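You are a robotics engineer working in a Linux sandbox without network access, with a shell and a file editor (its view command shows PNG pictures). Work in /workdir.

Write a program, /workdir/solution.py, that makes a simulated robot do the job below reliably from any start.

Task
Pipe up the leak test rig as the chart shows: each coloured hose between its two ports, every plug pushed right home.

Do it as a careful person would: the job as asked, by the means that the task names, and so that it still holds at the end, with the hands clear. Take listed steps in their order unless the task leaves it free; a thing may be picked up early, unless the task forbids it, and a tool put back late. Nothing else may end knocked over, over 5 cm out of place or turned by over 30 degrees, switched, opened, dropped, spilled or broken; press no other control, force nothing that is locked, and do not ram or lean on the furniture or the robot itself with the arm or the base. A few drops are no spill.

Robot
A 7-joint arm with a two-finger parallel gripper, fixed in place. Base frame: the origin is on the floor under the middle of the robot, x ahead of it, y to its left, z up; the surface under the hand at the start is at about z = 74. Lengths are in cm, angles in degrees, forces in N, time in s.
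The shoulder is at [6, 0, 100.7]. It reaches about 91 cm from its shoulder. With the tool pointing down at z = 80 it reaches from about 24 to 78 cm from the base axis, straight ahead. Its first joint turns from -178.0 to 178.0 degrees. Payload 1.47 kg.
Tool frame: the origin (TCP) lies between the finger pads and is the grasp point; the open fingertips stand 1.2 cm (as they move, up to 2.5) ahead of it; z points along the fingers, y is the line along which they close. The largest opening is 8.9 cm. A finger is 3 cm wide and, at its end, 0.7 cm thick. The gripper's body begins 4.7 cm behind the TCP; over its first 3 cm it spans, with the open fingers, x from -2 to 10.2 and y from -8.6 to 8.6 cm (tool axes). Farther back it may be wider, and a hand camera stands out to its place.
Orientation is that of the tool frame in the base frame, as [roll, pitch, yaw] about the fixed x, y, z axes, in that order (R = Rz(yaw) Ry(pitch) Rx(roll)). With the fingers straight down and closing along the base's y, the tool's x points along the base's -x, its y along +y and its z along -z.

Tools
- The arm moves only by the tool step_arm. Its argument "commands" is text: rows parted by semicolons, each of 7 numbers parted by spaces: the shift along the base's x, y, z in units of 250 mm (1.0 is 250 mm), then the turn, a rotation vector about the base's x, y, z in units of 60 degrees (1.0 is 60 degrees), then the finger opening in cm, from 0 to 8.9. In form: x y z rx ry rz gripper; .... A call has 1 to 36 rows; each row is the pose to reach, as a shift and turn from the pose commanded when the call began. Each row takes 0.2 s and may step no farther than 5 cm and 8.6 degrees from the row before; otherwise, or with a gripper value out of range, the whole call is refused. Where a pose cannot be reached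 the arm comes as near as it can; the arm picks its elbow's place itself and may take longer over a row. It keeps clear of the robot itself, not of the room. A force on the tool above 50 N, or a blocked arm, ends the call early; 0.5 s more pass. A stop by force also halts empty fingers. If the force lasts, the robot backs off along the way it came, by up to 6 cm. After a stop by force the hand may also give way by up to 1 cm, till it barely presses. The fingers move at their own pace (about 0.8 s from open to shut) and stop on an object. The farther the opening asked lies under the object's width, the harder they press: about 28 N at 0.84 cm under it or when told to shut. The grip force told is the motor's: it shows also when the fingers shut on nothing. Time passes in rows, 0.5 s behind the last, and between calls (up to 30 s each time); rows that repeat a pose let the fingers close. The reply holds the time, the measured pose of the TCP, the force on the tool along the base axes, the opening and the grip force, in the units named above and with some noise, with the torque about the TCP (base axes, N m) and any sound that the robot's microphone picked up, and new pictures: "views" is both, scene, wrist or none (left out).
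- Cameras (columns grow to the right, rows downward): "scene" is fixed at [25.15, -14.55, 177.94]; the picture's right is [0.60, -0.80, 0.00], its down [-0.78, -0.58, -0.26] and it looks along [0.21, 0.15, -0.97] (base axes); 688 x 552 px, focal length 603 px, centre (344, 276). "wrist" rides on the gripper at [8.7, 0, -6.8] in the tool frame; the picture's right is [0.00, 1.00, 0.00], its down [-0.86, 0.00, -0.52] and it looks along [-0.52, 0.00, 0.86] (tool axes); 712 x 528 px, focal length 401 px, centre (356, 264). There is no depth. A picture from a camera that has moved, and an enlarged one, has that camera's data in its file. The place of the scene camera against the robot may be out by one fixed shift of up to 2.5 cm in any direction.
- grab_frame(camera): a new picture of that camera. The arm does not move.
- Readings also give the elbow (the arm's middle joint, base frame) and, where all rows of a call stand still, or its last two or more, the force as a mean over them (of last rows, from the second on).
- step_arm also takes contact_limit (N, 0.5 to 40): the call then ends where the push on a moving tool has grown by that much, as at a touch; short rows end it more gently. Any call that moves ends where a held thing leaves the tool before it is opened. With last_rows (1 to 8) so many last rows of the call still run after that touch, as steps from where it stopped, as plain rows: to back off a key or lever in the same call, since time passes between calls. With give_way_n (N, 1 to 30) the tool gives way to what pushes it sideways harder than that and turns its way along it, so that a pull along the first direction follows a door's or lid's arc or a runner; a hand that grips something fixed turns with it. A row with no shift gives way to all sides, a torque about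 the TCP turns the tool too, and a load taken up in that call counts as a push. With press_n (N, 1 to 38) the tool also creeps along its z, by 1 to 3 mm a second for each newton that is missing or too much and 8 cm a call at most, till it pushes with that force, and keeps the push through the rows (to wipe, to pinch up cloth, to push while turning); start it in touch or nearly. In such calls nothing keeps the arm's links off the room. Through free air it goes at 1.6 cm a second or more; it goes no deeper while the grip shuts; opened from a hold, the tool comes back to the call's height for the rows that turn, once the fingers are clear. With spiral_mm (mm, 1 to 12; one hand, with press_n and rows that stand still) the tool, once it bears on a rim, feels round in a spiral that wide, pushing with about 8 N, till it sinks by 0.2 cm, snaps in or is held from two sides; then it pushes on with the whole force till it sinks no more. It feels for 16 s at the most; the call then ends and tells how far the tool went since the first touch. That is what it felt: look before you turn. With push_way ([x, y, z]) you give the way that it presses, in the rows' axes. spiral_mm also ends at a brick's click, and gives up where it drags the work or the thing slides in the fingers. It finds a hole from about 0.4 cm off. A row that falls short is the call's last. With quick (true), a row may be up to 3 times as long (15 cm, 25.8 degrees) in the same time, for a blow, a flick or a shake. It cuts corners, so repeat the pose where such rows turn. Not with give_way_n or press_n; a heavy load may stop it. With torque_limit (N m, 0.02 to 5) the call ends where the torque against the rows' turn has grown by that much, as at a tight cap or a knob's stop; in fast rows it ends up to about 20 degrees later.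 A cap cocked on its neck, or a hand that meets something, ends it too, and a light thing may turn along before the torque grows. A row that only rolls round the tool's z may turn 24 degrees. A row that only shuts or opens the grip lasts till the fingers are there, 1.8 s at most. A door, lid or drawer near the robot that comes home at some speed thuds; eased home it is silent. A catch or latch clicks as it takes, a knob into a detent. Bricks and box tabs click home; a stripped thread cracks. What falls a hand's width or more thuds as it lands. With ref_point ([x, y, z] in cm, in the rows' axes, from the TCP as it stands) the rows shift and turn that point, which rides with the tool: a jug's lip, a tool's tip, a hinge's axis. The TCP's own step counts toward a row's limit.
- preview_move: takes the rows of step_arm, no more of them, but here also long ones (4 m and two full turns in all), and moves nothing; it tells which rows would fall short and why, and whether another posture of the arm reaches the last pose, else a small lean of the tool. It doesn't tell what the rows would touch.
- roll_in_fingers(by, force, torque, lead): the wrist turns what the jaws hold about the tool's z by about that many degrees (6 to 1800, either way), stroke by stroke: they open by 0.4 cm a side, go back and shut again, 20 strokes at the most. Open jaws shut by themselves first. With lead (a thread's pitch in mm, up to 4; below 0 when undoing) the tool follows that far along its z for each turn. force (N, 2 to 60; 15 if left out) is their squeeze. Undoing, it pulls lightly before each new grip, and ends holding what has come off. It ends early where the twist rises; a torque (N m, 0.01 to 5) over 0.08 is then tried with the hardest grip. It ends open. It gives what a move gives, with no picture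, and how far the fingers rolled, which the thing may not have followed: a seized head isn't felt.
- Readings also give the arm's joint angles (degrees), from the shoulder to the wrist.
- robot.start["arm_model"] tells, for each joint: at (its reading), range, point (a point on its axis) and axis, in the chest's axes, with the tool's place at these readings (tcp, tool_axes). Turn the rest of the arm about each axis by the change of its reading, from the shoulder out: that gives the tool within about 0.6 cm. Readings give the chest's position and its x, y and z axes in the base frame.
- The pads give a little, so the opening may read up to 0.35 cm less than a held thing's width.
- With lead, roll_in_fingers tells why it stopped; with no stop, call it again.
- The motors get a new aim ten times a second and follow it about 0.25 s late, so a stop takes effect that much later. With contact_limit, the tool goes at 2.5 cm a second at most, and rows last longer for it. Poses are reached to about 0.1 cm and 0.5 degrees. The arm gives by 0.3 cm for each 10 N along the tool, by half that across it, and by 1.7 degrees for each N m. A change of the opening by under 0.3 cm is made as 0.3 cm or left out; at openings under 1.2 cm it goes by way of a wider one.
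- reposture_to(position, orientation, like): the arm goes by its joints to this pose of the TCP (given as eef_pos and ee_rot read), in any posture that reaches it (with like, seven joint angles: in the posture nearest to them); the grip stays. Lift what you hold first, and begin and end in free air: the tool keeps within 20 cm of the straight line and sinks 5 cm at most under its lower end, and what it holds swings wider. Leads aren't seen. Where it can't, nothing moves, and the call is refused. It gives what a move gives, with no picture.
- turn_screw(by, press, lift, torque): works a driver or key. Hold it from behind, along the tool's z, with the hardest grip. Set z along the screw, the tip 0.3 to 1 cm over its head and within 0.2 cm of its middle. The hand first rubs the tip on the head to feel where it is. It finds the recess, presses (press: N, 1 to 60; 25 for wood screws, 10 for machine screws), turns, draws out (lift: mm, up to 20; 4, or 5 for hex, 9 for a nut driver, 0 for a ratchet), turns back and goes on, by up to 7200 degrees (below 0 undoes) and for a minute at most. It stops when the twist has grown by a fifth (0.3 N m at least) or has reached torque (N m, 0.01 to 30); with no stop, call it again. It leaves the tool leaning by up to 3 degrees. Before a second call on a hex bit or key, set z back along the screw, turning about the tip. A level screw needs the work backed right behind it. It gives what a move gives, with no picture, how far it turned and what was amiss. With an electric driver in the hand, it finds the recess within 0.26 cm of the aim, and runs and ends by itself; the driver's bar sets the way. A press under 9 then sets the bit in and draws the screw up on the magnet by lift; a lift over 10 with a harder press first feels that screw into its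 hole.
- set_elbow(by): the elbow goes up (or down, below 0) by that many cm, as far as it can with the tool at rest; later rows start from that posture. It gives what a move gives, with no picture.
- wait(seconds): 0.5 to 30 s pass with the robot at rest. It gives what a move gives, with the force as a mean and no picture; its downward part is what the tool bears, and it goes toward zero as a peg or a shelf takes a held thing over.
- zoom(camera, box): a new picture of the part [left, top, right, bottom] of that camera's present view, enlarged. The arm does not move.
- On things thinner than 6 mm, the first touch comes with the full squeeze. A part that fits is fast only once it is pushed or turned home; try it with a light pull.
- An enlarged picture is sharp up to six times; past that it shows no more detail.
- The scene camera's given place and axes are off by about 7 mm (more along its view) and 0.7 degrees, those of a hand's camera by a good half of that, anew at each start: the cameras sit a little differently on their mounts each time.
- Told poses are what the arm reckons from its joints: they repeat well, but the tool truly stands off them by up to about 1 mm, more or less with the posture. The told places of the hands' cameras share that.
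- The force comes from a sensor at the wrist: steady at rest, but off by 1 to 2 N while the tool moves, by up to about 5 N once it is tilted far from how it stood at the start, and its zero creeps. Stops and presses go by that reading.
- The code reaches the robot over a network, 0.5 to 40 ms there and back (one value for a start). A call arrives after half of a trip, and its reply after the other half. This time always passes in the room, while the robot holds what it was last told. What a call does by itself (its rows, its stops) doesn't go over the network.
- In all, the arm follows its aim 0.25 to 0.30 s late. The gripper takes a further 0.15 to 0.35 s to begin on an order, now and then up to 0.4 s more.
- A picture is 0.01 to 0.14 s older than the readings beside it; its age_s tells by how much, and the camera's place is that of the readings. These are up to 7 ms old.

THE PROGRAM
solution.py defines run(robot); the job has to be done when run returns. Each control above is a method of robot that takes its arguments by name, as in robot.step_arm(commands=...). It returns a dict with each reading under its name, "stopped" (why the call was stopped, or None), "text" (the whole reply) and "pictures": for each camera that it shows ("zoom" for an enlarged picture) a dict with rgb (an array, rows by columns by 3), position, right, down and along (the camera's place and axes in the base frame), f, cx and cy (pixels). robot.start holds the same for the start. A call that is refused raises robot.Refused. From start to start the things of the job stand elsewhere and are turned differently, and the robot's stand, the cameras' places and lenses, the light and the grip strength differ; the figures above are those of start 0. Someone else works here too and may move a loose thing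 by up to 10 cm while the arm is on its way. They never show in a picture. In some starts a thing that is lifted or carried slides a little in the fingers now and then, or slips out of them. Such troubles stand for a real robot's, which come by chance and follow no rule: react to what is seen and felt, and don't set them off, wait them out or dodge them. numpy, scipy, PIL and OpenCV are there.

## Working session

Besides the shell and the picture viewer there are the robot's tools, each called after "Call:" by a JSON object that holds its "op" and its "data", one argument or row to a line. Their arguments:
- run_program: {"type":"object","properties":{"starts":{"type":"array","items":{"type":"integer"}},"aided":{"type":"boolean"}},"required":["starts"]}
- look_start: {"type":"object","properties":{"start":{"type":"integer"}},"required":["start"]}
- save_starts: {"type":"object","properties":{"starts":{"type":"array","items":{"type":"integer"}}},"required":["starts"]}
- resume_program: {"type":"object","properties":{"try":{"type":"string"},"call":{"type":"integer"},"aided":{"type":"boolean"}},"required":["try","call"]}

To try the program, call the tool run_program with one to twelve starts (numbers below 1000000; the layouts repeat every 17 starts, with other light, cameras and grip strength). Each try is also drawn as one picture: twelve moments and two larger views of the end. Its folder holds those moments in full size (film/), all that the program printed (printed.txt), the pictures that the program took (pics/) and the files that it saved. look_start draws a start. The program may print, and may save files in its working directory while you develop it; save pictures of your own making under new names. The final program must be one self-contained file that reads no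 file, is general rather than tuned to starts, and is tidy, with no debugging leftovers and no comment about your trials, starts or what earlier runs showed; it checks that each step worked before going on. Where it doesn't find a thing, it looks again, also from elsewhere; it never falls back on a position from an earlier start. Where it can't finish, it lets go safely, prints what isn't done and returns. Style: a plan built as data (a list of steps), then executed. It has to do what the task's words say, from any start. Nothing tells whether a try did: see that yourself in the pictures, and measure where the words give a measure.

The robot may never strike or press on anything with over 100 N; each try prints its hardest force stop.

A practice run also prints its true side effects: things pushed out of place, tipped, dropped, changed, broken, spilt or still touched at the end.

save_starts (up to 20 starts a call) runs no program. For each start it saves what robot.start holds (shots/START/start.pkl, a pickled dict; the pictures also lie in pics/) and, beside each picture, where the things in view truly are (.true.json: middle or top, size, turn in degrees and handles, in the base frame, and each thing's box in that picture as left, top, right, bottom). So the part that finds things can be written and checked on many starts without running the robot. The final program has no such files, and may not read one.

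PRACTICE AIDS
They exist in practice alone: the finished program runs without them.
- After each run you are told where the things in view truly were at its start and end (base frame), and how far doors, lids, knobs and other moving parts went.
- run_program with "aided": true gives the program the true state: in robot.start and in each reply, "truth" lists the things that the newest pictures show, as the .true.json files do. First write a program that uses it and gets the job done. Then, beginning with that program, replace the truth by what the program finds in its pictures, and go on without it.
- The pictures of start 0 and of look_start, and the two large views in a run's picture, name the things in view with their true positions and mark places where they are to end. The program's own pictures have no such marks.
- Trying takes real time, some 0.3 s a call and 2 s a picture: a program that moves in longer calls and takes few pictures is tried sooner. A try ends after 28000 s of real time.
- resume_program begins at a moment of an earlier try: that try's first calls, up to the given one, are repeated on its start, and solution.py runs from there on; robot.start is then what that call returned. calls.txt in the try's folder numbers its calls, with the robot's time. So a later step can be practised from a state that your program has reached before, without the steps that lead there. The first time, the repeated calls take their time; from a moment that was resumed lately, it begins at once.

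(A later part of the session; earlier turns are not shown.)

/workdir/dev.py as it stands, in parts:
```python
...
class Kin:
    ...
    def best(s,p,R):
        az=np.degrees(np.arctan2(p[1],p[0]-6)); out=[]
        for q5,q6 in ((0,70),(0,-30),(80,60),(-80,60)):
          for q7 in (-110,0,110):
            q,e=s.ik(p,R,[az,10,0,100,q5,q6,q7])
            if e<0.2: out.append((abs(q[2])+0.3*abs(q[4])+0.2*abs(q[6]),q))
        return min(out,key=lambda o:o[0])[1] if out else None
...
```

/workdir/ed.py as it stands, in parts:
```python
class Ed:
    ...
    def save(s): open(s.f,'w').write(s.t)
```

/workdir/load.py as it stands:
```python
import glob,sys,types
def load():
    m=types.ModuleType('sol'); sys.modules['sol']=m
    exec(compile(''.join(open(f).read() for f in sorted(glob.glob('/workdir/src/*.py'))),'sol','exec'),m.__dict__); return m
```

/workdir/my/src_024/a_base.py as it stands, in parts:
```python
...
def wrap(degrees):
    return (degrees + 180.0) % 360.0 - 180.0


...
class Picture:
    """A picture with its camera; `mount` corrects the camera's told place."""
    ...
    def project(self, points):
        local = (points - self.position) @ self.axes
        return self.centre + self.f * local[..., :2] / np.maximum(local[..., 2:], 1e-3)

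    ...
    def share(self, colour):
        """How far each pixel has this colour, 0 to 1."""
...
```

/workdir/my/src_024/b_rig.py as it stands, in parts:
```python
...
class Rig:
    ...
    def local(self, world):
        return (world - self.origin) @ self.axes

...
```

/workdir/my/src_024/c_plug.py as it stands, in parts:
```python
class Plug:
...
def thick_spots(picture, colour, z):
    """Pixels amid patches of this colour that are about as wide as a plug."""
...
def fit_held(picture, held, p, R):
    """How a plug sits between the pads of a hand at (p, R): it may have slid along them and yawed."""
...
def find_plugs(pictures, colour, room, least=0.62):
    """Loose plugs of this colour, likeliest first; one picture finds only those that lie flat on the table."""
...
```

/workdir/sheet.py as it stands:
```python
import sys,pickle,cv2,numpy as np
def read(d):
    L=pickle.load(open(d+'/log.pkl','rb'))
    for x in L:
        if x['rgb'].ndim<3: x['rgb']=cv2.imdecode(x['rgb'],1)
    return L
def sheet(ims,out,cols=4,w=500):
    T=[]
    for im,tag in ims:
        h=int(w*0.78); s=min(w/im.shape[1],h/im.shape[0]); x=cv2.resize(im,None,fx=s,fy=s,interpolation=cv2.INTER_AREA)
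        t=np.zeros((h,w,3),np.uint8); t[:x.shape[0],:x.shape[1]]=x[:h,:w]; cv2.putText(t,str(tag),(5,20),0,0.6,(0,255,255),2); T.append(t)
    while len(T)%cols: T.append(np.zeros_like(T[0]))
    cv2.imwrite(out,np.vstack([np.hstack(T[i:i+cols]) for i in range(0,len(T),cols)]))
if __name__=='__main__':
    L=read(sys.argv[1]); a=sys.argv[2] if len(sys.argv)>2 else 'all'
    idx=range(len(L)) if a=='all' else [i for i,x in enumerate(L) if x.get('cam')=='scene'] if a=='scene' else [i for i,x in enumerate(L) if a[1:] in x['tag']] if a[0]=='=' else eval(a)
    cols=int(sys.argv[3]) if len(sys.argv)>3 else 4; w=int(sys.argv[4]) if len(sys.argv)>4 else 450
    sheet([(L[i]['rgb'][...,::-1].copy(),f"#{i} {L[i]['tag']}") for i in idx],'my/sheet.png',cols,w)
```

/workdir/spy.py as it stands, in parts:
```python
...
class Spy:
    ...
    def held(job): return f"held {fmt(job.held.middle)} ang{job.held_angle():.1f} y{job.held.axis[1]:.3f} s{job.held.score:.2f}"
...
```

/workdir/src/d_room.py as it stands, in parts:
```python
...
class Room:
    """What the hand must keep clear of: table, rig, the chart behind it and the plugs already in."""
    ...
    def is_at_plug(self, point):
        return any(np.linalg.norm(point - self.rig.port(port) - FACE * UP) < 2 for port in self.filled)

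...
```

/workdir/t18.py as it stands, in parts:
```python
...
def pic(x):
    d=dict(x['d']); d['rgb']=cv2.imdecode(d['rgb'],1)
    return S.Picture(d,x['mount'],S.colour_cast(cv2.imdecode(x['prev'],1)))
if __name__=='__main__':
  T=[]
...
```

View /workdir/my/a.png

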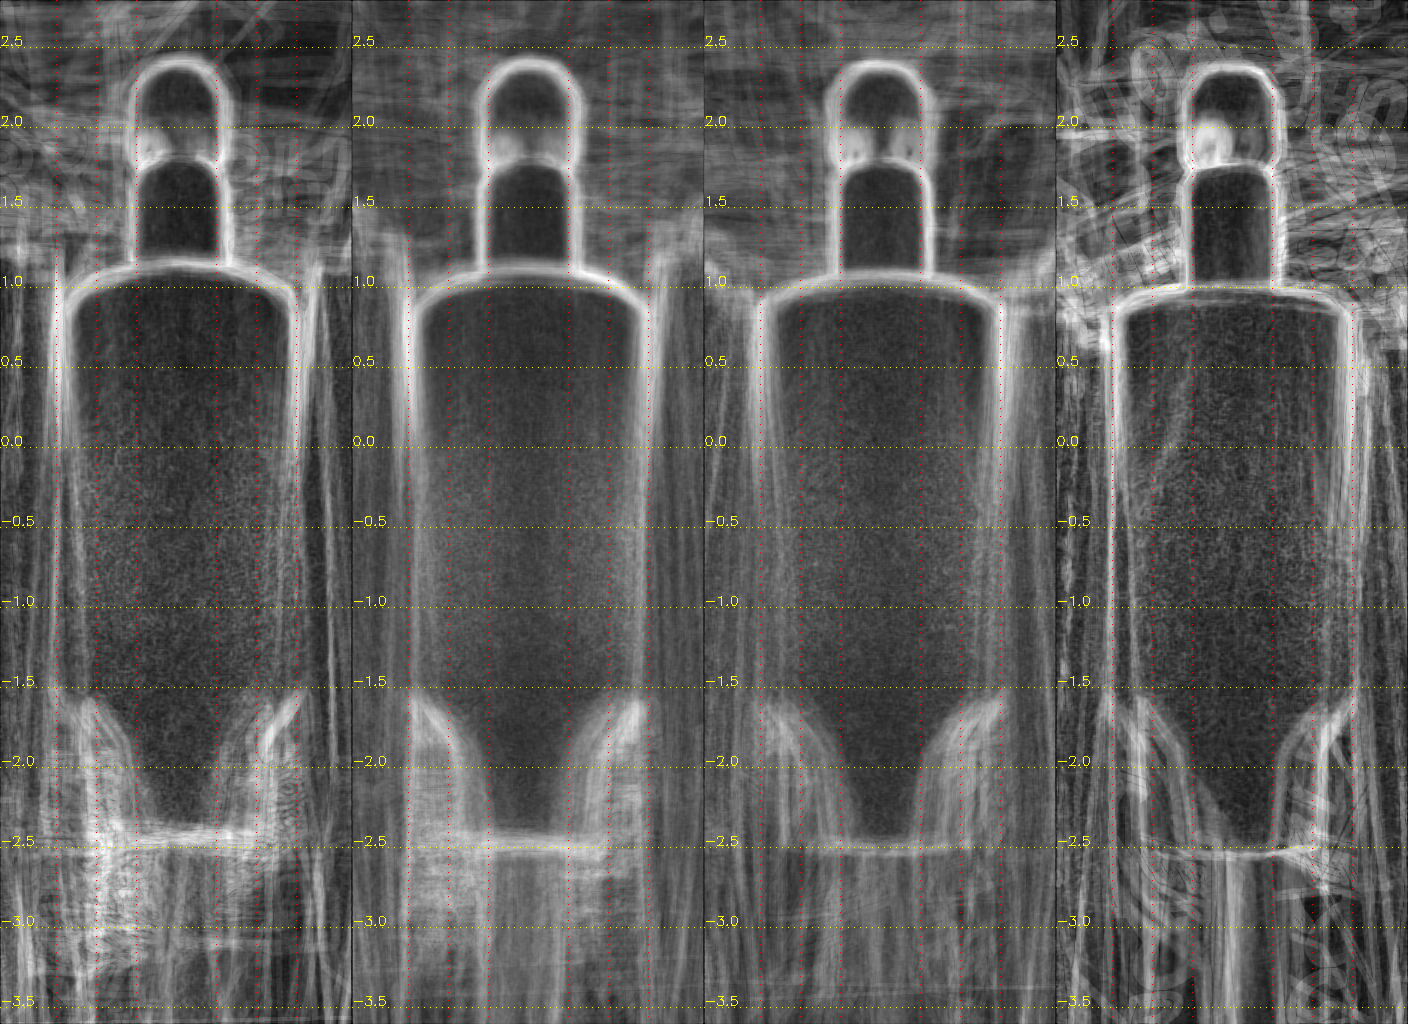

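```bash
cd /workdir; cat > t19.py <<'E'
import pickle,cv2,numpy as np,re,sys,time
from t18 import *
from multiprocessing import Pool
PAR=dict(body=.75,stem=.28,face=.87,facer=.72,groove=1.70,groover=.27,tip=2.39,tipr=.15,sh=-1.55,n0=-1.95,nr0=.47,n1=-2.45,nr1=.43)
def edges(P):
    """rows: along, across, toward camera, tangent(3), weight"""
    rows=[]
    def side(s0,r0,s1,r1,n,w):
        for t in (np.arange(n)+.5)/n:
            for k in(-1,1): rows.append((s0+t*(s1-s0),k*(r0+t*(r1-r0)),0,s1-s0,k*(r1-r0),0,w))
    def rim(s,r,angs,w):
        for a in np.radians(angs):
            for k in(-1,1): rows.append((s,k*r*np.sin(a),r*np.cos(a),0,k*np.cos(a),-np.sin(a),w))
    side(.75,P['body'],-1.4,P['body'],6,.6); side(1.6,P['stem'],1.2,P['stem'],2,1); side(2.15,P['stem'],1.85,P['stem'],2,1)
    side(P['sh']-.03,P['body']-.02,P['n0']+.03,P['nr0']+.02,3,1); side(P['n0']-.05,P['nr0'],P['n1']+.05,P['nr1'],3,1)
    side(2.22,.265,2.36,.17,1,1.5)
    rim(P['face'],P['facer'],(6,18,32,46,60),1); rim(P['groove'],P['groover'],(12,36),1); rim(P['tip'],P['tipr'],(15,45),1.5); rim(P['n1'],P['nr1'],(15,40,65),1)
    return np.array(rows)
def grads(pic,sig):
    im=cv2.GaussianBlur(np.sqrt(pic.image),(0,0),sig)
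    return np.dstack([cv2.Sobel(im,cv2.CV_32F,1,0),cv2.Sobel(im,cv2.CV_32F,0,1)])*(sig+.7)/8
def poses(X,held):
    ang=np.arctan2(held.axis[0],held.axis[2]); a0=np.array([np.sin(ang),0,np.cos(ang)]); n0=np.array([np.cos(ang),0,-np.sin(ang)])
    b=ang+X[:,3]; ax=np.column_stack([np.sin(b)*np.cos(X[:,4]),np.sin(X[:,4]),np.cos(b)*np.cos(X[:,4])])
    pin=held.at(S.PINCH)*[1,0,1]+X[:,:1]*a0+X[:,1:2]*n0+X[:,2:3]*[0,1,0]
    return pin-S.PINCH*ax,ax
def support(pic,G,E,mid,ax,cap):
    c=np.cross(ax,mid-pic.position); c/=np.linalg.norm(c,axis=1,keepdims=True); n=np.cross(c,ax); n*=-np.sign(((mid-pic.position)*n).sum(1))[:,None]
    F=np.stack([ax,c,n],1)
    pts=mid[:,None]+E[:,:3]@F; uv=pic.project(pts); t=pic.project(pts+.05*E[:,3:6]@F)-uv; t/=np.linalg.norm(t,axis=-1,keepdims=True)+1e-9
    uv=uv.astype(np.float32)
    gx=cv2.remap(G[0],uv[...,0],uv[...,1],cv2.INTER_LINEAR); gy=cv2.remap(G[1],uv[...,0],uv[...,1],cv2.INTER_LINEAR)
    g=np.linalg.norm(gx*t[...,1:]-gy*t[...,:1],axis=-1); h=np.linalg.norm(gx*t[...,:1]+gy*t[...,1:],axis=-1)
    g=np.maximum(g-.5*h,0)
    return (g/(g+cap))@E[:,6]/E[:,6].sum()
SIG=np.array([.3,.12,.06,.09,.12])
def fit(pic,held,p,R,E,lam=.012,cap=.5,sig=SIG):
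    rng=np.random.default_rng(0); scale=pic.f/13.4
    X=rng.normal(size=(8000,5))*[.45,.4,.07,.2,.12]+[.1,.1,0,.1,0]
    for blur,keep in((.07,400),(.055,200),(.04,120),(.03,80),(.02,60),(.02,40),(.015,30),(.015,20),(.015,20)):
        G=grads(pic,blur*scale); G=(np.ascontiguousarray(G[...,:3]),np.ascontiguousarray(G[...,3:]))
        m,a=poses(X,held); s=support(pic,G,E,p+m@R.T,a@R.T,cap)
        v=s-lam*np.log1p((X/sig)**2/2).sum(1)
        o=np.argsort(-v)[:keep]; best=X[o]; sb=s[o[0]]
        i,j,k=rng.integers(keep,size=(3,2500)); i=np.minimum(i,rng.integers(keep,size=2500))
        X=np.vstack([best,best[i]+rng.uniform(0.1,.6,(2500,1))*(best[j]-best[k])+rng.normal(size=(2500,5))*blur*[.3,.5,.15,.15,.1]])
    x=best[:8].mean(0); m,a=poses(x[None],held)
    return S.Plug(held.colour,m[0],a[0],sb),x
def one(a):
    x,par,kw=a
    P=pic(x); a=np.radians(x['ang']); h=S.Plug(x['colour'],x['mid']*[1,0,1],[np.sin(a),0,np.cos(a)])
    f,X=fit(P,h,x['p'],x['R'],edges(par),**kw)
    o=S.fit_held(P,h,x['p'],x['R']); o=o if o.score>2.8 else h
    def ev(f):
        ax=x['R']@f.axis; e=f.middle-x['true']; n0=np.array([np.cos(a),0,-np.sin(a)])
        return [e@h.axis,e@n0,e[1],np.degrees(np.arccos(min(1,-ax[2]))),f.score]
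    return np.r_[ev(f),ev(o),x['tilt'],X]
if __name__=='__main__':
    cv2.setNumThreads(1); t=time.time()
    with Pool() as pool: A=np.array(pool.map(one,[(x,PAR,{}) for x in D]))
    print(time.time()-t); np.save('my/A.npy',A)
    for nm,k in(('new',0),('old',5)):
        e=np.c_[A[:,k:k+3],A[:,k+3]-A[:,10]]
        print(nm,'med',np.median(e,0).round(2),'mad',(1.48*np.median(abs(e-np.median(e,0)),0)).round(2),'p95',np.percentile(abs(e),95,0).round(2),'max',abs(e).max(0).round(2))
    print('pitch where T<=1',np.degrees(np.percentile(A[A[:,10]<=1,14],[5,25,50,75,95])).round(1),'score',np.percentile(A[:,4],[1,5,25,50]).round(2))
E
nproc; OMP_NUM_THREADS=1 python t19.py
```

```text
2
97.30773615837097
new med [-0.02  0.03  0.01 -0.24] mad [0.06 0.1  0.08 1.71] p95 [0.14 0.25 0.14 4.6 ] max [0.26 0.44 0.24 7.96]
old med [ 0.    0.02  0.   -0.78] mad [0.08 0.12 0.05 2.21] p95 [0.26 0.25 0.11 6.84] max [ 1.38  1.08  0.34 37.62]
pitch where T<=1 [-3.1 -1.7 -0.7  0.6  3. ] score [0.49 0.54 0.59 0.62]
```

```bash
cd /workdir; cat > t20.py <<'E'
from t19 import *
from scipy.optimize import minimize
A=np.load('my/A.npy'); cv2.setNumThreads(1)
X=A[:,11:16]
print('y err after zeroing',(A[:,2]-X[:,2]).std().round(3),'free',A[:,2].std().round(3),'old',A[:,7].std().round(3))
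# signed truth pitch
rows=[]
for x,a in zip(D,A):
    an=np.radians(x['ang']); h=S.Plug(x['colour'],x['mid']*[1,0,1],[np.sin(an),0,np.cos(an)])
    m,ax=poses(a[None,11:16],h); down=np.array([0,0,-1.])@x['R']
    lat=np.degrees(np.arcsin(ax[0,1])-np.arcsin(down[1])); pit=np.degrees(np.arctan2(ax[0,0],ax[0,2])-np.arctan2(down[0],down[2]))
    tp=np.sqrt(max(x['tilt']**2-lat**2,0))*np.sign(pit); rows.append((lat,pit,tp,x['tilt'],x['ang'],a[4]))
R=np.array(rows); np.save('my/R.npy',R)
ok=abs(R[:,0])<3
for lo,hi in((0,1.5),(1.5,3.5),(3.5,6.5),(6.5,12),(12,50)):
    k=ok&(R[:,3]>=lo)&(R[:,3]<hi); print(lo,hi,k.sum(),'pitch est',np.sort(R[k,1]).round(0).astype(int).tolist() if k.sum()<30 else np.percentile(R[k,1],[5,25,50,75,95]).round(1), R[k,3][np.argsort(R[k,1])].astype(int).tolist() if k.sum()<30 else '')
bad=np.argsort(-abs(A[:,3]-A[:,10]))[:12]
for i in bad: print(i,D[i]['run'],D[i]['colour'],R[i].round(1),A[i,:3].round(2))
# profile refinement at the fitted poses
sub=[i for i in range(len(D)) if A[i,4]>.57][::4]; C=[]
for i in sub:
    x=D[i]; P=pic(x); an=np.radians(x['ang']); h=S.Plug(x['colour'],x['mid']*[1,0,1],[np.sin(an),0,np.cos(an)]); m,ax=poses(A[i:i+1,11:16],h)
    G=grads(P,.02*P.f/13.4); P.image=None; C.append((P,(np.ascontiguousarray(G[...,:3]),np.ascontiguousarray(G[...,3:])),x['p']+m@x['R'].T,ax@x['R'].T))
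par=dict(PAR)
for k in par:
    vs=par[k]+np.arange(-.06,.061,.01); sc=[]
    for v in vs:
        E=edges({**par,k:v}); sc.append(np.mean([support(P,G,E,m,a,.5)[0] for P,G,m,a in C]))
    print(k,par[k],'->',vs[np.argmax(sc)].round(3),round(max(sc)-sc[6],4),end='; ')
E
OMP_NUM_THREADS=1 python t20.py
```

```text
y err after zeroing 0.051 free 0.076 old 0.057
0 1.5 116 pitch est [-3.2 -1.9 -0.6  0.6  2.8] 
1.5 3.5 123 pitch est [-3.  -1.3 -0.1  1.   3.2] 
3.5 6.5 52 pitch est [-2.9 -0.   1.2  2.3  3.5] 
6.5 12 22 pitch est [-6, -5, 1, 1, 2, 2, 3, 3, 3, 3, 4, 4, 4, 4, 4, 4, 4, 5, 5, 5, 6, 6] [7, 9, 7, 7, 7, 7, 7, 8, 8, 7, 8, 7, 7, 8, 7, 9, 8, 11, 11, 11, 11, 9]
12 50 4 pitch est [7, 12, 15, 33] [12, 18, 21, 38]
386 025_start8 blue [ 9.5  9.  18.7 21.  32.   0.6] [ 0.04 -0.26  0.14]
15 012_start10 blue [-7.9 18.3 25.8 27.  30.5  0.6] [ 0.08 -0.35  0.04]
38 012_start8 blue [-3.4 20.4 26.8 27.  29.9  0.6] [ 0.07 -0.26 -0.12]
247 024_start12 red [-0.3  6.1  0.   0.  38.   0.6] [0.07 0.07 0.12]
67 014_start10 green [-0.7  4.9 11.  11.  35.8  0.6] [ 0.   -0.09  0.03]
328 025_start16 red [-0.7 15.  21.  21.  44.1  0.6] [ 0.04 -0.19 -0.1 ]
97 014_start8 blue [ 0.9 12.2 18.  18.  31.   0.6] [ 0.02 -0.07 -0.06]
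68 014_start10 green [-0.1  5.3 11.  11.  36.1  0.6] [-0.01 -0.08 -0.  ]
319 025_start15 yellow [ 1.1  1.1  6.9  7.  44.   0.6] [ 0.08 -0.03 -0.03]
290 025_start0 red [ 1.7  5.4 10.9 11.  37.9  0.6] [-0.04 -0.11 -0.02]
109 018_start0 blue [-0.4  1.7  7.   7.  44.   0.7] [-0.05 -0.08 -0.02]
369 025_start6 yellow [ 1.2  6.7 11.9 12.  32.2  0.6] [-0.02  0.17  0.08]
body 0.75 -> 0.69 0.0062; stem 0.28 -> 0.29 0.0017; face 0.87 -> 0.87 0.0; facer 0.72 -> 0.71 0.0001; groove 1.7 -> 1.71 0.0019; groover 0.27 -> 0.29 0.0013; tip 2.39 -> 2.37 0.0036; tipr 0.15 -> 0.1 0.0035; sh -1.55 -> -1.54 0.0003; n0 -1.95 -> -1.89 0.003; nr0 0.47 -> 0.42 0.0037; n1 -2.45 -> -2.45 0.0; nr1 0.43 -> 0.42 0.0009; 
```

```bash
cd /workdir; cat > t21.py <<'E'
from t19 import *
from scipy.optimize import minimize
A=np.load('my/A.npy'); R=np.load('my/R.npy'); cv2.setNumThreads(1)
sub=[i for i in range(len(D)) if A[i,4]>.55 and abs(R[i,0])<3 and R[i,3]<=1][::2]+[i for i in range(len(D)) if A[i,4]>.55 and abs(R[i,0])<4 and R[i,3]>=7 and abs(R[i,1])>2]
print(len(sub)); C=[]
for i in sub:
    x=D[i]; P=pic(x); an=np.radians(x['ang']); h=S.Plug(x['colour'],x['mid']*[1,0,1],[np.sin(an),0,np.cos(an)])
    X=A[i,11:16].copy(); X[3]+=np.radians((R[i,2] if R[i,3]>1 else 0)-R[i,1])
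    m,ax=poses(X[None],h); n0=np.array([np.cos(an),0,-np.sin(an)]); X[1]+=(x['true']-m[0])@n0
    G=grads(P,.02*P.f/13.4); P.image=None; C.append([P,(np.ascontiguousarray(G[...,:3]),np.ascontiguousarray(G[...,3:])),x,h,X])
    if R[i,3]>=7: print(f'({np.degrees(X[3]):.0f},{X[1]:.2f})',end=' ')
def sc(c,E,X):
    P,G,x,h,_=c; m,a=poses(X,h); return support(P,G,E,x['p']+m@x['R'].T,a@x['R'].T,.5)
par=dict(PAR); rng=np.random.default_rng(0)
for it in range(4):
    E=edges(par)
    for c in C:
        for s in(1,.3):
            X=c[4]+s*rng.normal(size=(400,5))*[.08,0,.02,0,.01]; X[0]=c[4]; c[4]=X[sc(c,E,X).argmax()]
    for k in par:
        vs=par[k]+np.arange(-.04,.041,.01); s=[np.mean([sc(c,edges({**par,k:v}),c[4][None])[0] for c in C]) for v in vs]
        par[k]=round(float(vs[np.argmax(s)]),3)
    print('\n',round(max(s),4),par)
E
OMP_NUM_THREADS=1 python t21.py
```

```text
78
(8,-0.41) (27,-0.27) (7,-0.32) (7,-0.18) (11,0.01) (11,0.02) (38,-0.01) (11,-0.37) (7,-0.08) (7,-0.09) (18,-0.10) (8,-0.23) (7,-0.27) (9,-0.04) (9,0.05) (11,-0.07) (7,-0.33) (8,-0.12) (21,-0.04) (-9,-0.04) (-7,0.18) (8,-0.40) (8,-0.37) (12,-0.31) 
 0.6539 {'body': 0.71, 'stem': 0.29, 'face': 0.89, 'facer': 0.7, 'groove': 1.71, 'groover': 0.28, 'tip': 2.35, 'tipr': 0.15, 'sh': -1.51, 'n0': -1.91, 'nr0': 0.44, 'n1': -2.45, 'nr1': 0.43}

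 0.6831 {'body': 0.71, 'stem': 0.29, 'face': 0.9, 'facer': 0.68, 'groove': 1.71, 'groover': 0.28, 'tip': 2.35, 'tipr': 0.15, 'sh': -1.5, 'n0': -1.91, 'nr0': 0.44, 'n1': -2.45, 'nr1': 0.42}

 0.689 {'body': 0.71, 'stem': 0.3, 'face': 0.91, 'facer': 0.66, 'groove': 1.71, 'groover': 0.28, 'tip': 2.35, 'tipr': 0.14, 'sh': -1.5, 'n0': -1.9, 'nr0': 0.44, 'n1': -2.46, 'nr1': 0.42}

 0.6924 {'body': 0.71, 'stem': 0.3, 'face': 0.91, 'facer': 0.66, 'groove': 1.71, 'groover': 0.27, 'tip': 2.35, 'tipr': 0.14, 'sh': -1.5, 'n0': -1.9, 'nr0': 0.44, 'n1': -2.46, 'nr1': 0.42}
```

```bash
cd /workdir; python - <<'E'
s=open('t19.py').read()
s=s.replace("PAR=dict(body=.75,stem=.28,face=.87,facer=.72,groove=1.70,groover=.27,tip=2.39,tipr=.15,sh=-1.55,n0=-1.95,nr0=.47,n1=-2.45,nr1=.43)","PAR=dict(body=.71,stem=.30,face=.91,facer=.66,groove=1.71,groover=.275,tip=2.35,tipr=.14,sh=-1.5,n0=-1.9,nr0=.44,n1=-2.46,nr1=.42)")
s=s.replace("side(2.22,.265,2.36,.17,1,1.5)","side(2.2,.29,2.34,.16,1,1.5)").replace("SIG=np.array([.3,.12,.06,.09,.12])","SIG=np.array([.3,.18,.08,.12,.12])")
open('t19.py','w').write(s)
E
OMP_NUM_THREADS=1 python t19.py; OMP_NUM_THREADS=1 python t20.py
```

```text
100.91868448257446
new med [-0.01  0.01  0.01 -0.14] mad [0.05 0.07 0.1  0.76] p95 [0.13 0.16 0.15 2.24] max [ 0.25  0.3   0.3  24.76]
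old med [ 0.    0.02  0.   -0.78] mad [0.08 0.12 0.05 2.21] p95 [0.26 0.25 0.11 6.84] max [ 1.38  1.08  0.34 37.62]
pitch where T<=1 [-1.3 -0.3  0.3  1.1  2.9] score [0.52 0.58 0.67 0.7 ]
y err after zeroing 0.052 free 0.081 old 0.057
0 1.5 116 pitch est [-1.3 -0.4  0.3  1.   2.8] 
1.5 3.5 123 pitch est [-2.2  0.4  1.6  2.4  3.4] 
3.5 6.5 51 pitch est [-3.3  2.5  3.4  4.4  5.4] 
6.5 12 22 pitch est [-10, -6, 3, 5, 5, 5, 5, 6, 6, 6, 6, 6, 6, 6, 7, 7, 7, 9, 9, 9, 9, 10] [9, 7, 7, 7, 8, 7, 7, 7, 7, 8, 8, 7, 7, 7, 8, 9, 8, 11, 9, 11, 11, 11]
12 50 4 pitch est [10, 16, 19, 41] [12, 18, 21, 38]
94 014_start8 blue [  4.2 -10.4 -35.8  36.   30.5   0.5] [ 0.22  0.09 -0.15]
204 020_start1 white [-12.4  -2.6  -0.    1.   44.3   0.4] [-0.03 -0.04 -0.3 ]
319 025_start15 yellow [ 0.6  3.   7.   7.  44.   0.7] [ 0.06  0.02 -0.05]
228 020_start25 red [-0.8  4.4  0.6  1.  29.8  0.6] [ 0.12 -0.18 -0.06]
69 014_start10 green [-0.4 41.2 38.  38.  36.6  0.6] [-0.06  0.04  0.03]
217 020_start14 blue [-0.9  4.1  0.4  1.  31.8  0.6] [ 0.11 -0.1   0.16]
320 025_start15 yellow [ 1.3  3.9  0.   1.  29.5  0.7] [ 0.11 -0.11  0.01]
49 014_start0 green [-1.   6.   2.8  3.  30.1  0.7] [-0.07 -0.06 -0.03]
53 014_start0 white [ 0.1  3.2  6.   6.  35.8  0.6] [-0.08  0.04 -0.07]
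343 025_start3 green [-0.5  2.7  0.   0.  32.   0.7] [ 0.   -0.15  0.11]
122 018_start0 white [-0.2  0.2  3.   3.  44.   0.6] [-0.07  0.04 -0.01]
368 025_start6 yellow [-1.7  5.1  7.8  8.  32.1  0.7] [0.01 0.18 0.01]
body 0.71 -> 0.71 0.0; stem 0.3 -> 0.3 0.0; face 0.91 -> 0.91 0.0; facer 0.66 -> 0.66 0.0; groove 1.71 -> 1.71 0.0; groover 0.275 -> 0.265 0.0002; tip 2.35 -> 2.35 0.0; tipr 0.14 -> 0.14 0.0; sh -1.5 -> -1.5 0.0; n0 -1.9 -> -1.9 0.0; nr0 0.44 -> 0.44 0.0; n1 -2.46 -> -2.46 0.0; nr1 0.42 -> 0.41 0.0004; 
```

```bash
cd /workdir; python - <<'E'
import pickle
from sheet import *
L=read('runs/025_start0'); idx=[i for i,d in enumerate(L) if d['cam']=='scene']
k=[j for j,i in enumerate(idx) if 'FAIL locate' in L[i]['tag']][0]
sel=idx[k-4:k]+idx[k+3:k+7]
ims=[(L[i]['rgb'][...,::-1].copy(),f"#{i} {L[i]['tag']}") for i in sel]
w=[i for i in range(idx[k-1]+1,idx[k])][:4]
ims+=[(L[i]['rgb'][...,::-1].copy(),f"#{i} {L[i]['tag']}") for i in w]
L=read('runs/025_start8')
ims+=[(L[i]['rgb'][...,::-1].copy(),f"s8 #{i} {L[i]['tag']}") for i in (179,183,187,191)]
sheet(ims,'my/sheet.png',4,440)
E
grep -n "pop" runs/025_start0/trace.txt | cut -c1-200 | head -5
```

```text
729:   542 step_a 8  607.6 [45.14, 4.99, 84.42] [180, 30, -110] F [-0.1, -0.5, -0.4] M [0.08, -0.06, 0.01] op 1.48 q [-13, -5, 10, 148, 51, 39, 65]  {'heard': 'pop'}
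1383:   1010 step_a 8  1251.2 [45.77, -14.4, 84.36] [-180, 30, -90] F [-0.9, -1.2, -1.7] M [0.11, -0.12, -0.05] op 1.48 q [-36, 13, 4, 123, 27, 63, 42]  {'heard': 'pop'}
1385:   1011 step_a 36  1259.0 [36.59, -15.16, 116.63] [-156, -54, 62] F [-0.7, -0.5, -1.1] M [0.06, -0.07, -0.1] op 1.51 q [-49, 3, -5, 92, 40, 129, -115]  {'heard': 'pop, pop'}
1703:   1226 step_a 8  1554.1 [44.12, -18.06, 84.37] [-180, 30, -150] F [-0.5, -0.5, -0.7] M [0.07, -0.11, 0.04] op 1.48 q [-40, -2, 7, 146, 54, 33, 71]  {'heard': 'pop'}
```

View /workdir/my/sheet.png

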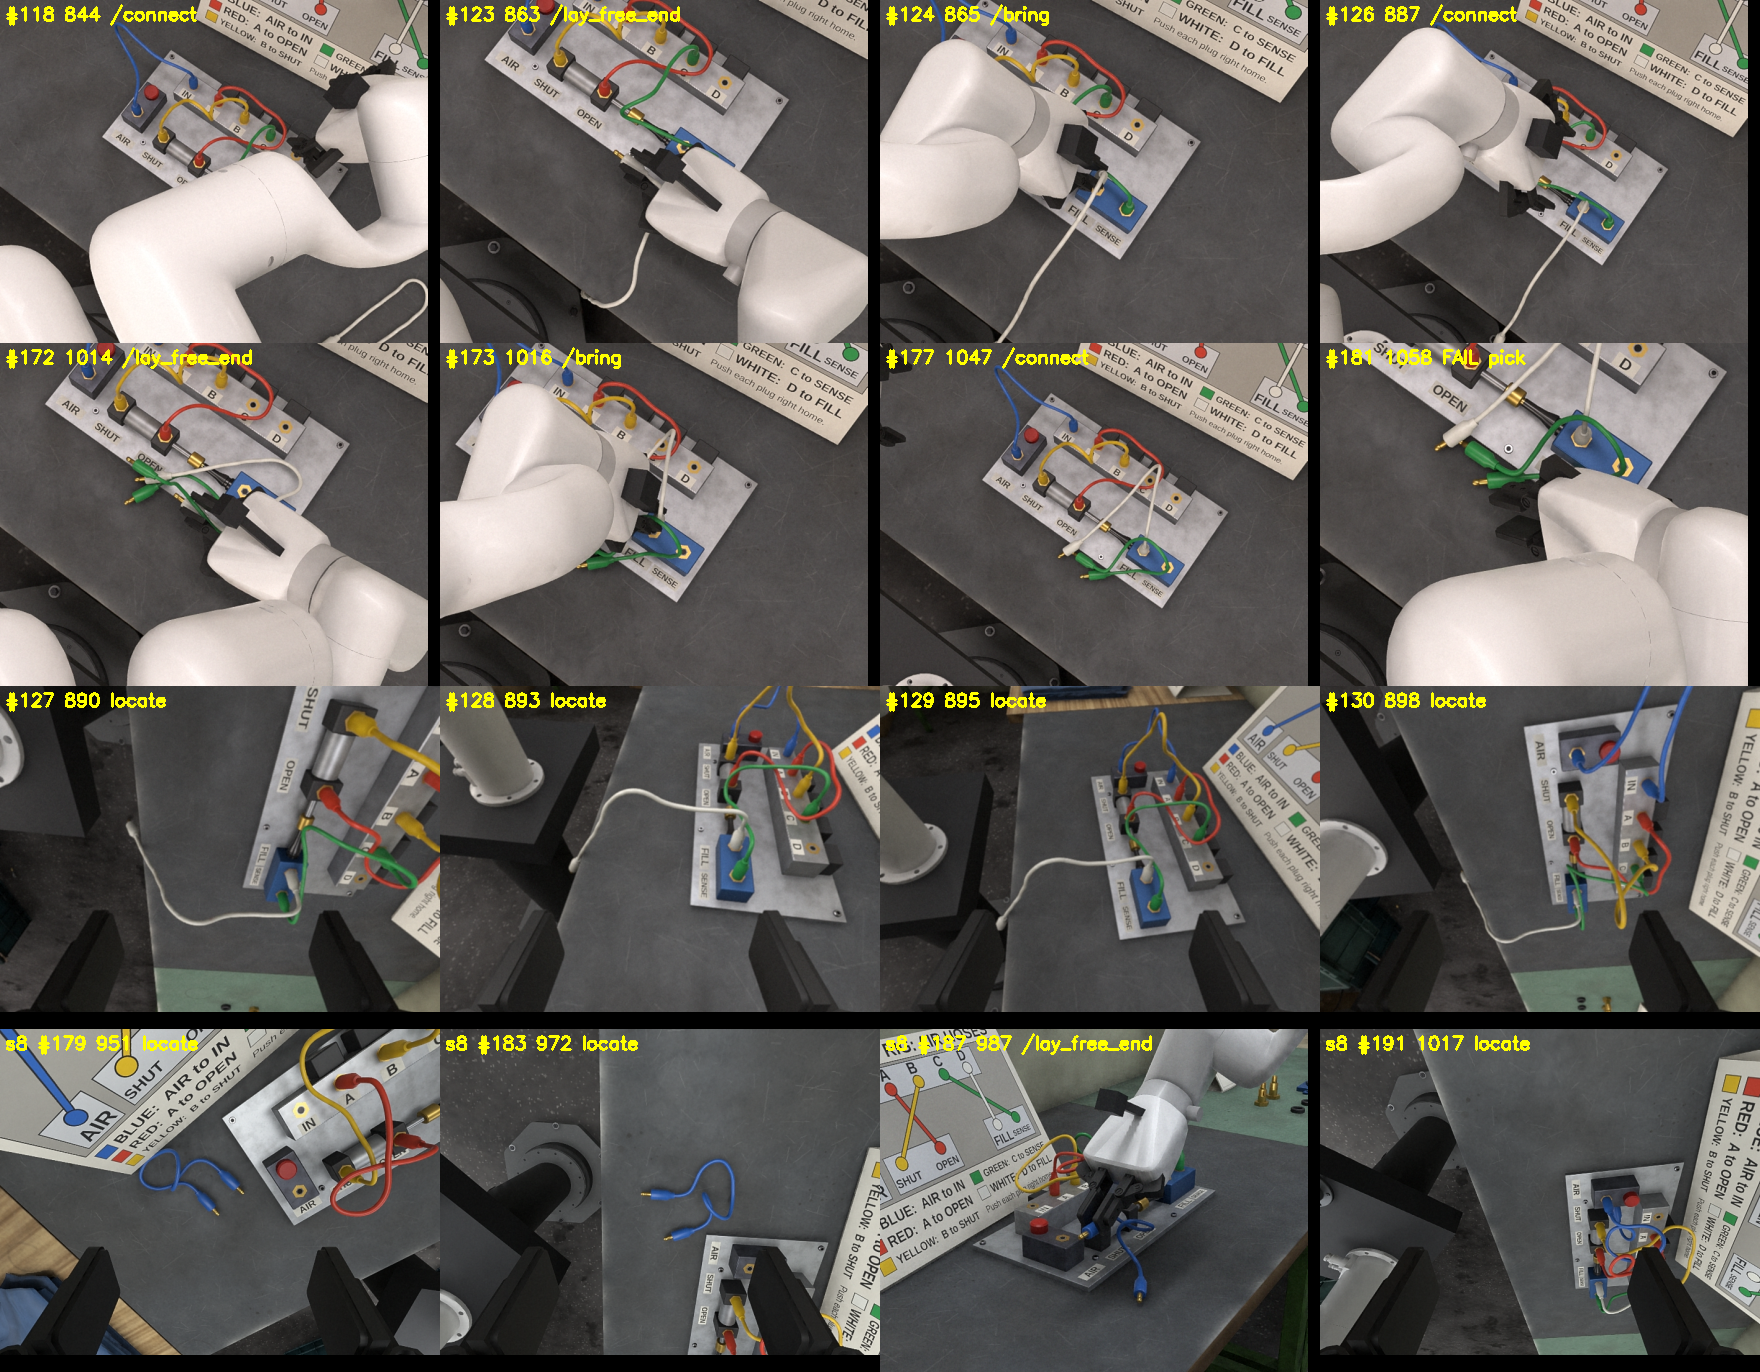

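```bash
cd /workdir; cat > t22.py <<'E'
import pickle,cv2,numpy as np,sys
from sheet import *
from load import load; S=load()
run=sys.argv[1]; col=sys.argv[2]; idx=eval(sys.argv[3]); filled=sys.argv[4].split(',')
L=read(run); o,r,m=pickle.load(open(run+'/rig.pkl','rb')); rig=S.Rig(o,r); room=S.Room(rig); room.filled=set(filled)
ims=[]
for a in idx:
    P=[S.Picture(L[i],m) for i in(a,a+1)]
    tt=[t for i in(a,a+1) for t in L[i]['truth'] if t['name']==col+' hose plug' and not room.is_at_plug(np.array(t['centre']))]
    f=S.find_plugs(P,col,room,0.4)
    print(a,tt and (rig.local(np.array(tt[0]['centre'])).round(1),tt[0]['tilt'],round(S.wrap(tt[0]['yaw']-90-r))),[(rig.local(p.middle).round(1),round(p.score,2)) for p in f])
    if tt: c=np.array(tt[0]['centre'])
    for i,p in zip((a,a+1),P):
        u,v=p.project(c).astype(int); sp=S.thick_spots(p,col,rig.table+1.5); near=min([np.hypot(*(s-(u,v))) for s in sp],default=99)
        im=np.hstack([cv2.getRectSubPix(x,(90,140),(float(u),float(v))) for x in(L[i]['rgb'][...,::-1].copy(),(255*np.dstack([p.share(col),p.share(col),p.share('brass')])).astype(np.uint8))])
        ims.append((cv2.resize(im,None,fx=3,fy=3),f'#{i} {near:.0f}'))
sheet(ims,'my/sheet.png',4,400)
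E
python t22.py runs/025_start0 white "[127,129,131,133,135,137]" AIR,IN,OPEN,A,SHUT,B,SENSE,C,FILL; python - <<'E'
import pickle
L=pickle.load(open('/workdir/runs/025_start0/log.pkl','rb')); print([(i,L[i]['tag']) for i in range(126,172) if 'FAIL' in L[i]['tag']])
E
```

```text
127 (array([ 11.6, -33.8,  -4.1]), 28, 178) [(array([-1.5, -0.9,  5.1]), 0.53), (array([ 4.9, -8.3,  2. ]), 0.49)]
129 (array([ 11.6, -33.8,  -4.1]), 28, 178) [(array([-17.2,  12. ,   1.3]), 0.58), (array([ 9.6, -3.8,  1.3]), 0.56)]
131 (array([ 11.6, -33.8,  -4.1]), 28, 178) [(array([  2.3, -11.3,   1.6]), 0.52), (array([ -2.9, -10.8,   5.4]), 0.5)]
133 (array([ 11.6, -33.8,  -4.1]), 28, 178) [(array([ -7.9, -11.5,   5.4]), 0.67), (array([ -5. , -11.5,   5.3]), 0.51)]
135 (array([ 11.6, -33.8,  -4.1]), 28, 178) [(array([ -8.7, -11.3,   6.2]), 0.64), (array([ -0.5, -10.3,   8. ]), 0.61)]
137 (array([ 11.6, -33.8,  -4.1]), 28, 178) [(array([ 2.7, -8.4,  4.9]), 0.64), (array([ -4. , -10.4,   4.7]), 0.56)]
[(141, '926 FAIL locate'), (156, '966 FAIL locate'), (171, '1002 FAIL locate')]
```

View /workdir/my/sheet.png

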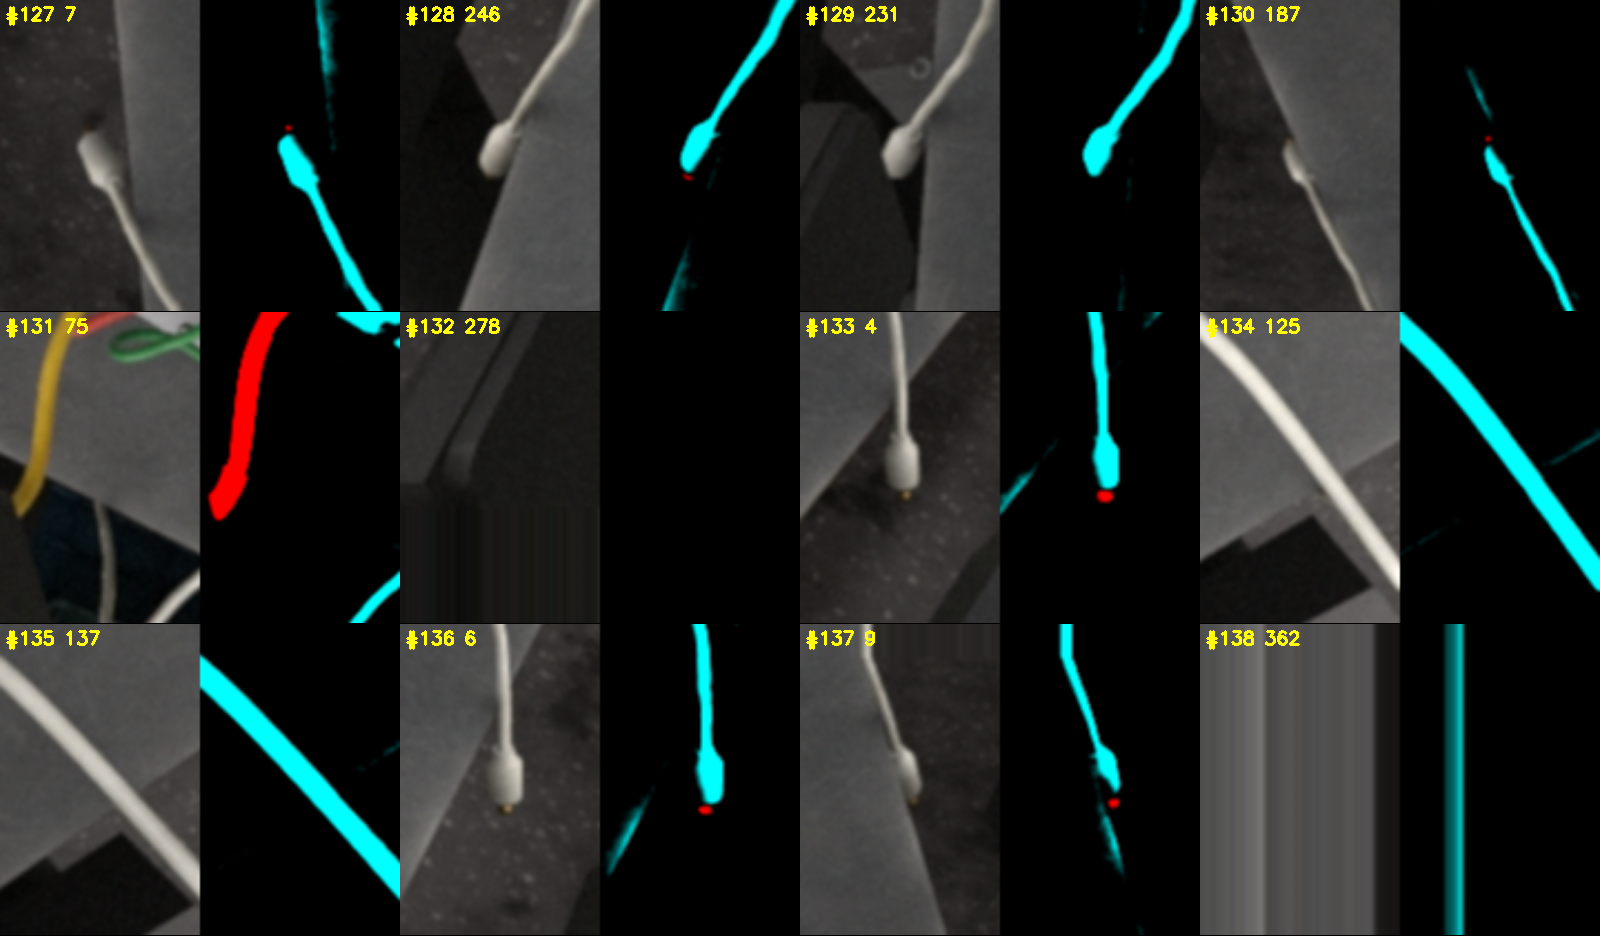

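```bash
cd /workdir; python - <<'E'
from sheet import *
ims=[]
L=read('runs/025_start8'); ims+=[(L[i]['rgb'][...,::-1].copy(),f"s8 #{i} {L[i]['tag']}") for i in (55,)]
print([t for t in L[55]['truth'] if 'white hose plug'==t['name']])
L=read('runs/025_start6'); ims+=[(L[i]['rgb'][...,::-1].copy(),f"s6 #{i} {L[i]['tag']}") for i in (66,69)]
L=read('runs/025_start0'); k=[i for i,d in enumerate(L) if 'FAIL pick' in d['tag']][0]; ims+=[(L[i]['rgb'][...,::-1].copy(),f"s0 #{i} {L[i]['tag']}") for i in (k-3,k-1,k)]
L=read('runs/025_start3'); k=[i for i,d in enumerate(L) if 'FAIL pick' in d['tag']][0]; ims+=[(L[i]['rgb'][...,::-1].copy(),f"s3 #{i} {L[i]['tag']}") for i in (k-3,k-1,k)]
sheet(ims,'my/sheet.png',3,520)
E
for s in 0 3 6; do grep -m1 -B7 '^! pick the \(fingers\|plug slipped\)' runs/025_start$s/trace.txt | grep step_a | cut -c1-150; echo; done
```

```text
[{'name': 'white hose plug', 'centre': [48.4, 30.4, 79.2], 'size': [1.5, 1.5, 4.8], 'yaw': -113.0, 'tilt': 0, 'foot_top_z': [76.8, 81.6]}, {'name': 'white hose plug', 'centre': [54.9, 37.7, 79.8], 'size': [1.5, 1.5, 4.8], 'yaw': 33.0, 'tilt': 1, 'foot_top_z': [77.3, 82.2]}]
   480 step_a 2  532.3 [38.74, -0.75, 79.57] [-168, -41, -98] F [-0.3, -0.1, 0.8] M [0.07, -0.01, 0.01] op 3.0 q [25, 3, -4, 152, -57, 52, 161]  
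   482 step_a 1  533.2 [38.96, -0.74, 79.27] [-168, -41, -98] F [-0.3, 0.1, 0.6] M [0.02, -0.01, 0.02] op 3.0 q [24, 4, -4, 151, -57, 51, 162]  
   483 step_a 6 {'contact_limit': 6} 534.9 [39.07, -0.54, 77.32] [-167, -40, -98] F [-0.8, -0.5, 2.1] M [0.05, -0.04, 0.01] op 3.0 q [24, 8, -4, 151, 
   484 step_a 1  536.3 [39.21, -0.43, 77.48] [-167, -40, -98] F [0.0, -0.1, 7.4] M [0.03, -0.15, 0.07] op 1.36 q [24, 8, -4, 150, -60, 49, 166]  
   485 step_a 4  537.1 [38.28, -0.61, 81.7] [-167, -40, -98] F [-0.7, -0.1, 0.7] M [0.03, -0.06, 0.05] op 0.0 q [25, -3, -3, 153, -55, 54, 158] stoppe

   94 step_a 2  123.9 [32.15, 37.69, 79.62] [-180, -43, -38] F [0.0, 0.3, 0.1] M [-0.02, 0.0, -0.01] op 3.0 q [71, 25, 1, 118, -46, 63, 142]  
   96 step_a 1  124.7 [32.06, 37.71, 79.22] [180, -42, -38] F [-0.2, 0.2, 0.3] M [0.0, -0.02, 0.01] op 3.0 q [71, 26, 1, 118, -46, 62, 142]  
   97 step_a 6 {'contact_limit': 6} 126.4 [32.08, 37.86, 77.66] [-180, -43, -38] F [-0.6, -0.3, 1.2] M [0.02, -0.02, 0.02] op 3.0 q [71, 28, 1, 118, -
   98 step_a 1  127.7 [32.0, 37.97, 77.79] [-180, -43, -38] F [-1.2, 0.6, 3.3] M [0.03, 0.01, 0.02] op 0.0 q [71, 28, 1, 118, -47, 61, 144]  

   117 step_a 2  170.0 [38.54, 13.02, 79.51] [-170, -10, 166] F [0.0, 0.3, -0.1] M [-0.05, 0.0, 0.01] op 2.31 q [25, 5, -2, 141, -3, 48, -141]  
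   119 step_a 1  170.9 [38.64, 12.96, 79.17] [-170, -10, 166] F [-0.1, 0.2, 0.0] M [-0.05, -0.01, 0.01] op 2.31 q [24, 6, -2, 141, -3, 47, -142]  
   120 step_a 6 {'contact_limit': 6} 172.8 [38.47, 12.67, 77.22] [-169, -9, 166] F [-0.6, 0.2, 1.0] M [-0.03, -0.05, 0.0] op 2.31 q [24, 9, -2, 142, -
   121 step_a 1  173.9 [38.48, 12.68, 77.28] [-169, -9, 166] F [0.0, 0.2, 1.5] M [-0.06, 0.05, 0.01] op 1.51 q [24, 8, -2, 142, -4, 44, -140]  
   122 step_a 4  175.6 [38.55, 14.12, 85.09] [-170, -9, 166] F [-0.2, 0.3, -0.3] M [-0.05, -0.02, 0.01] op 0.0 q [25, -1, 0, 137, -3, 58, -140] stoppe
```

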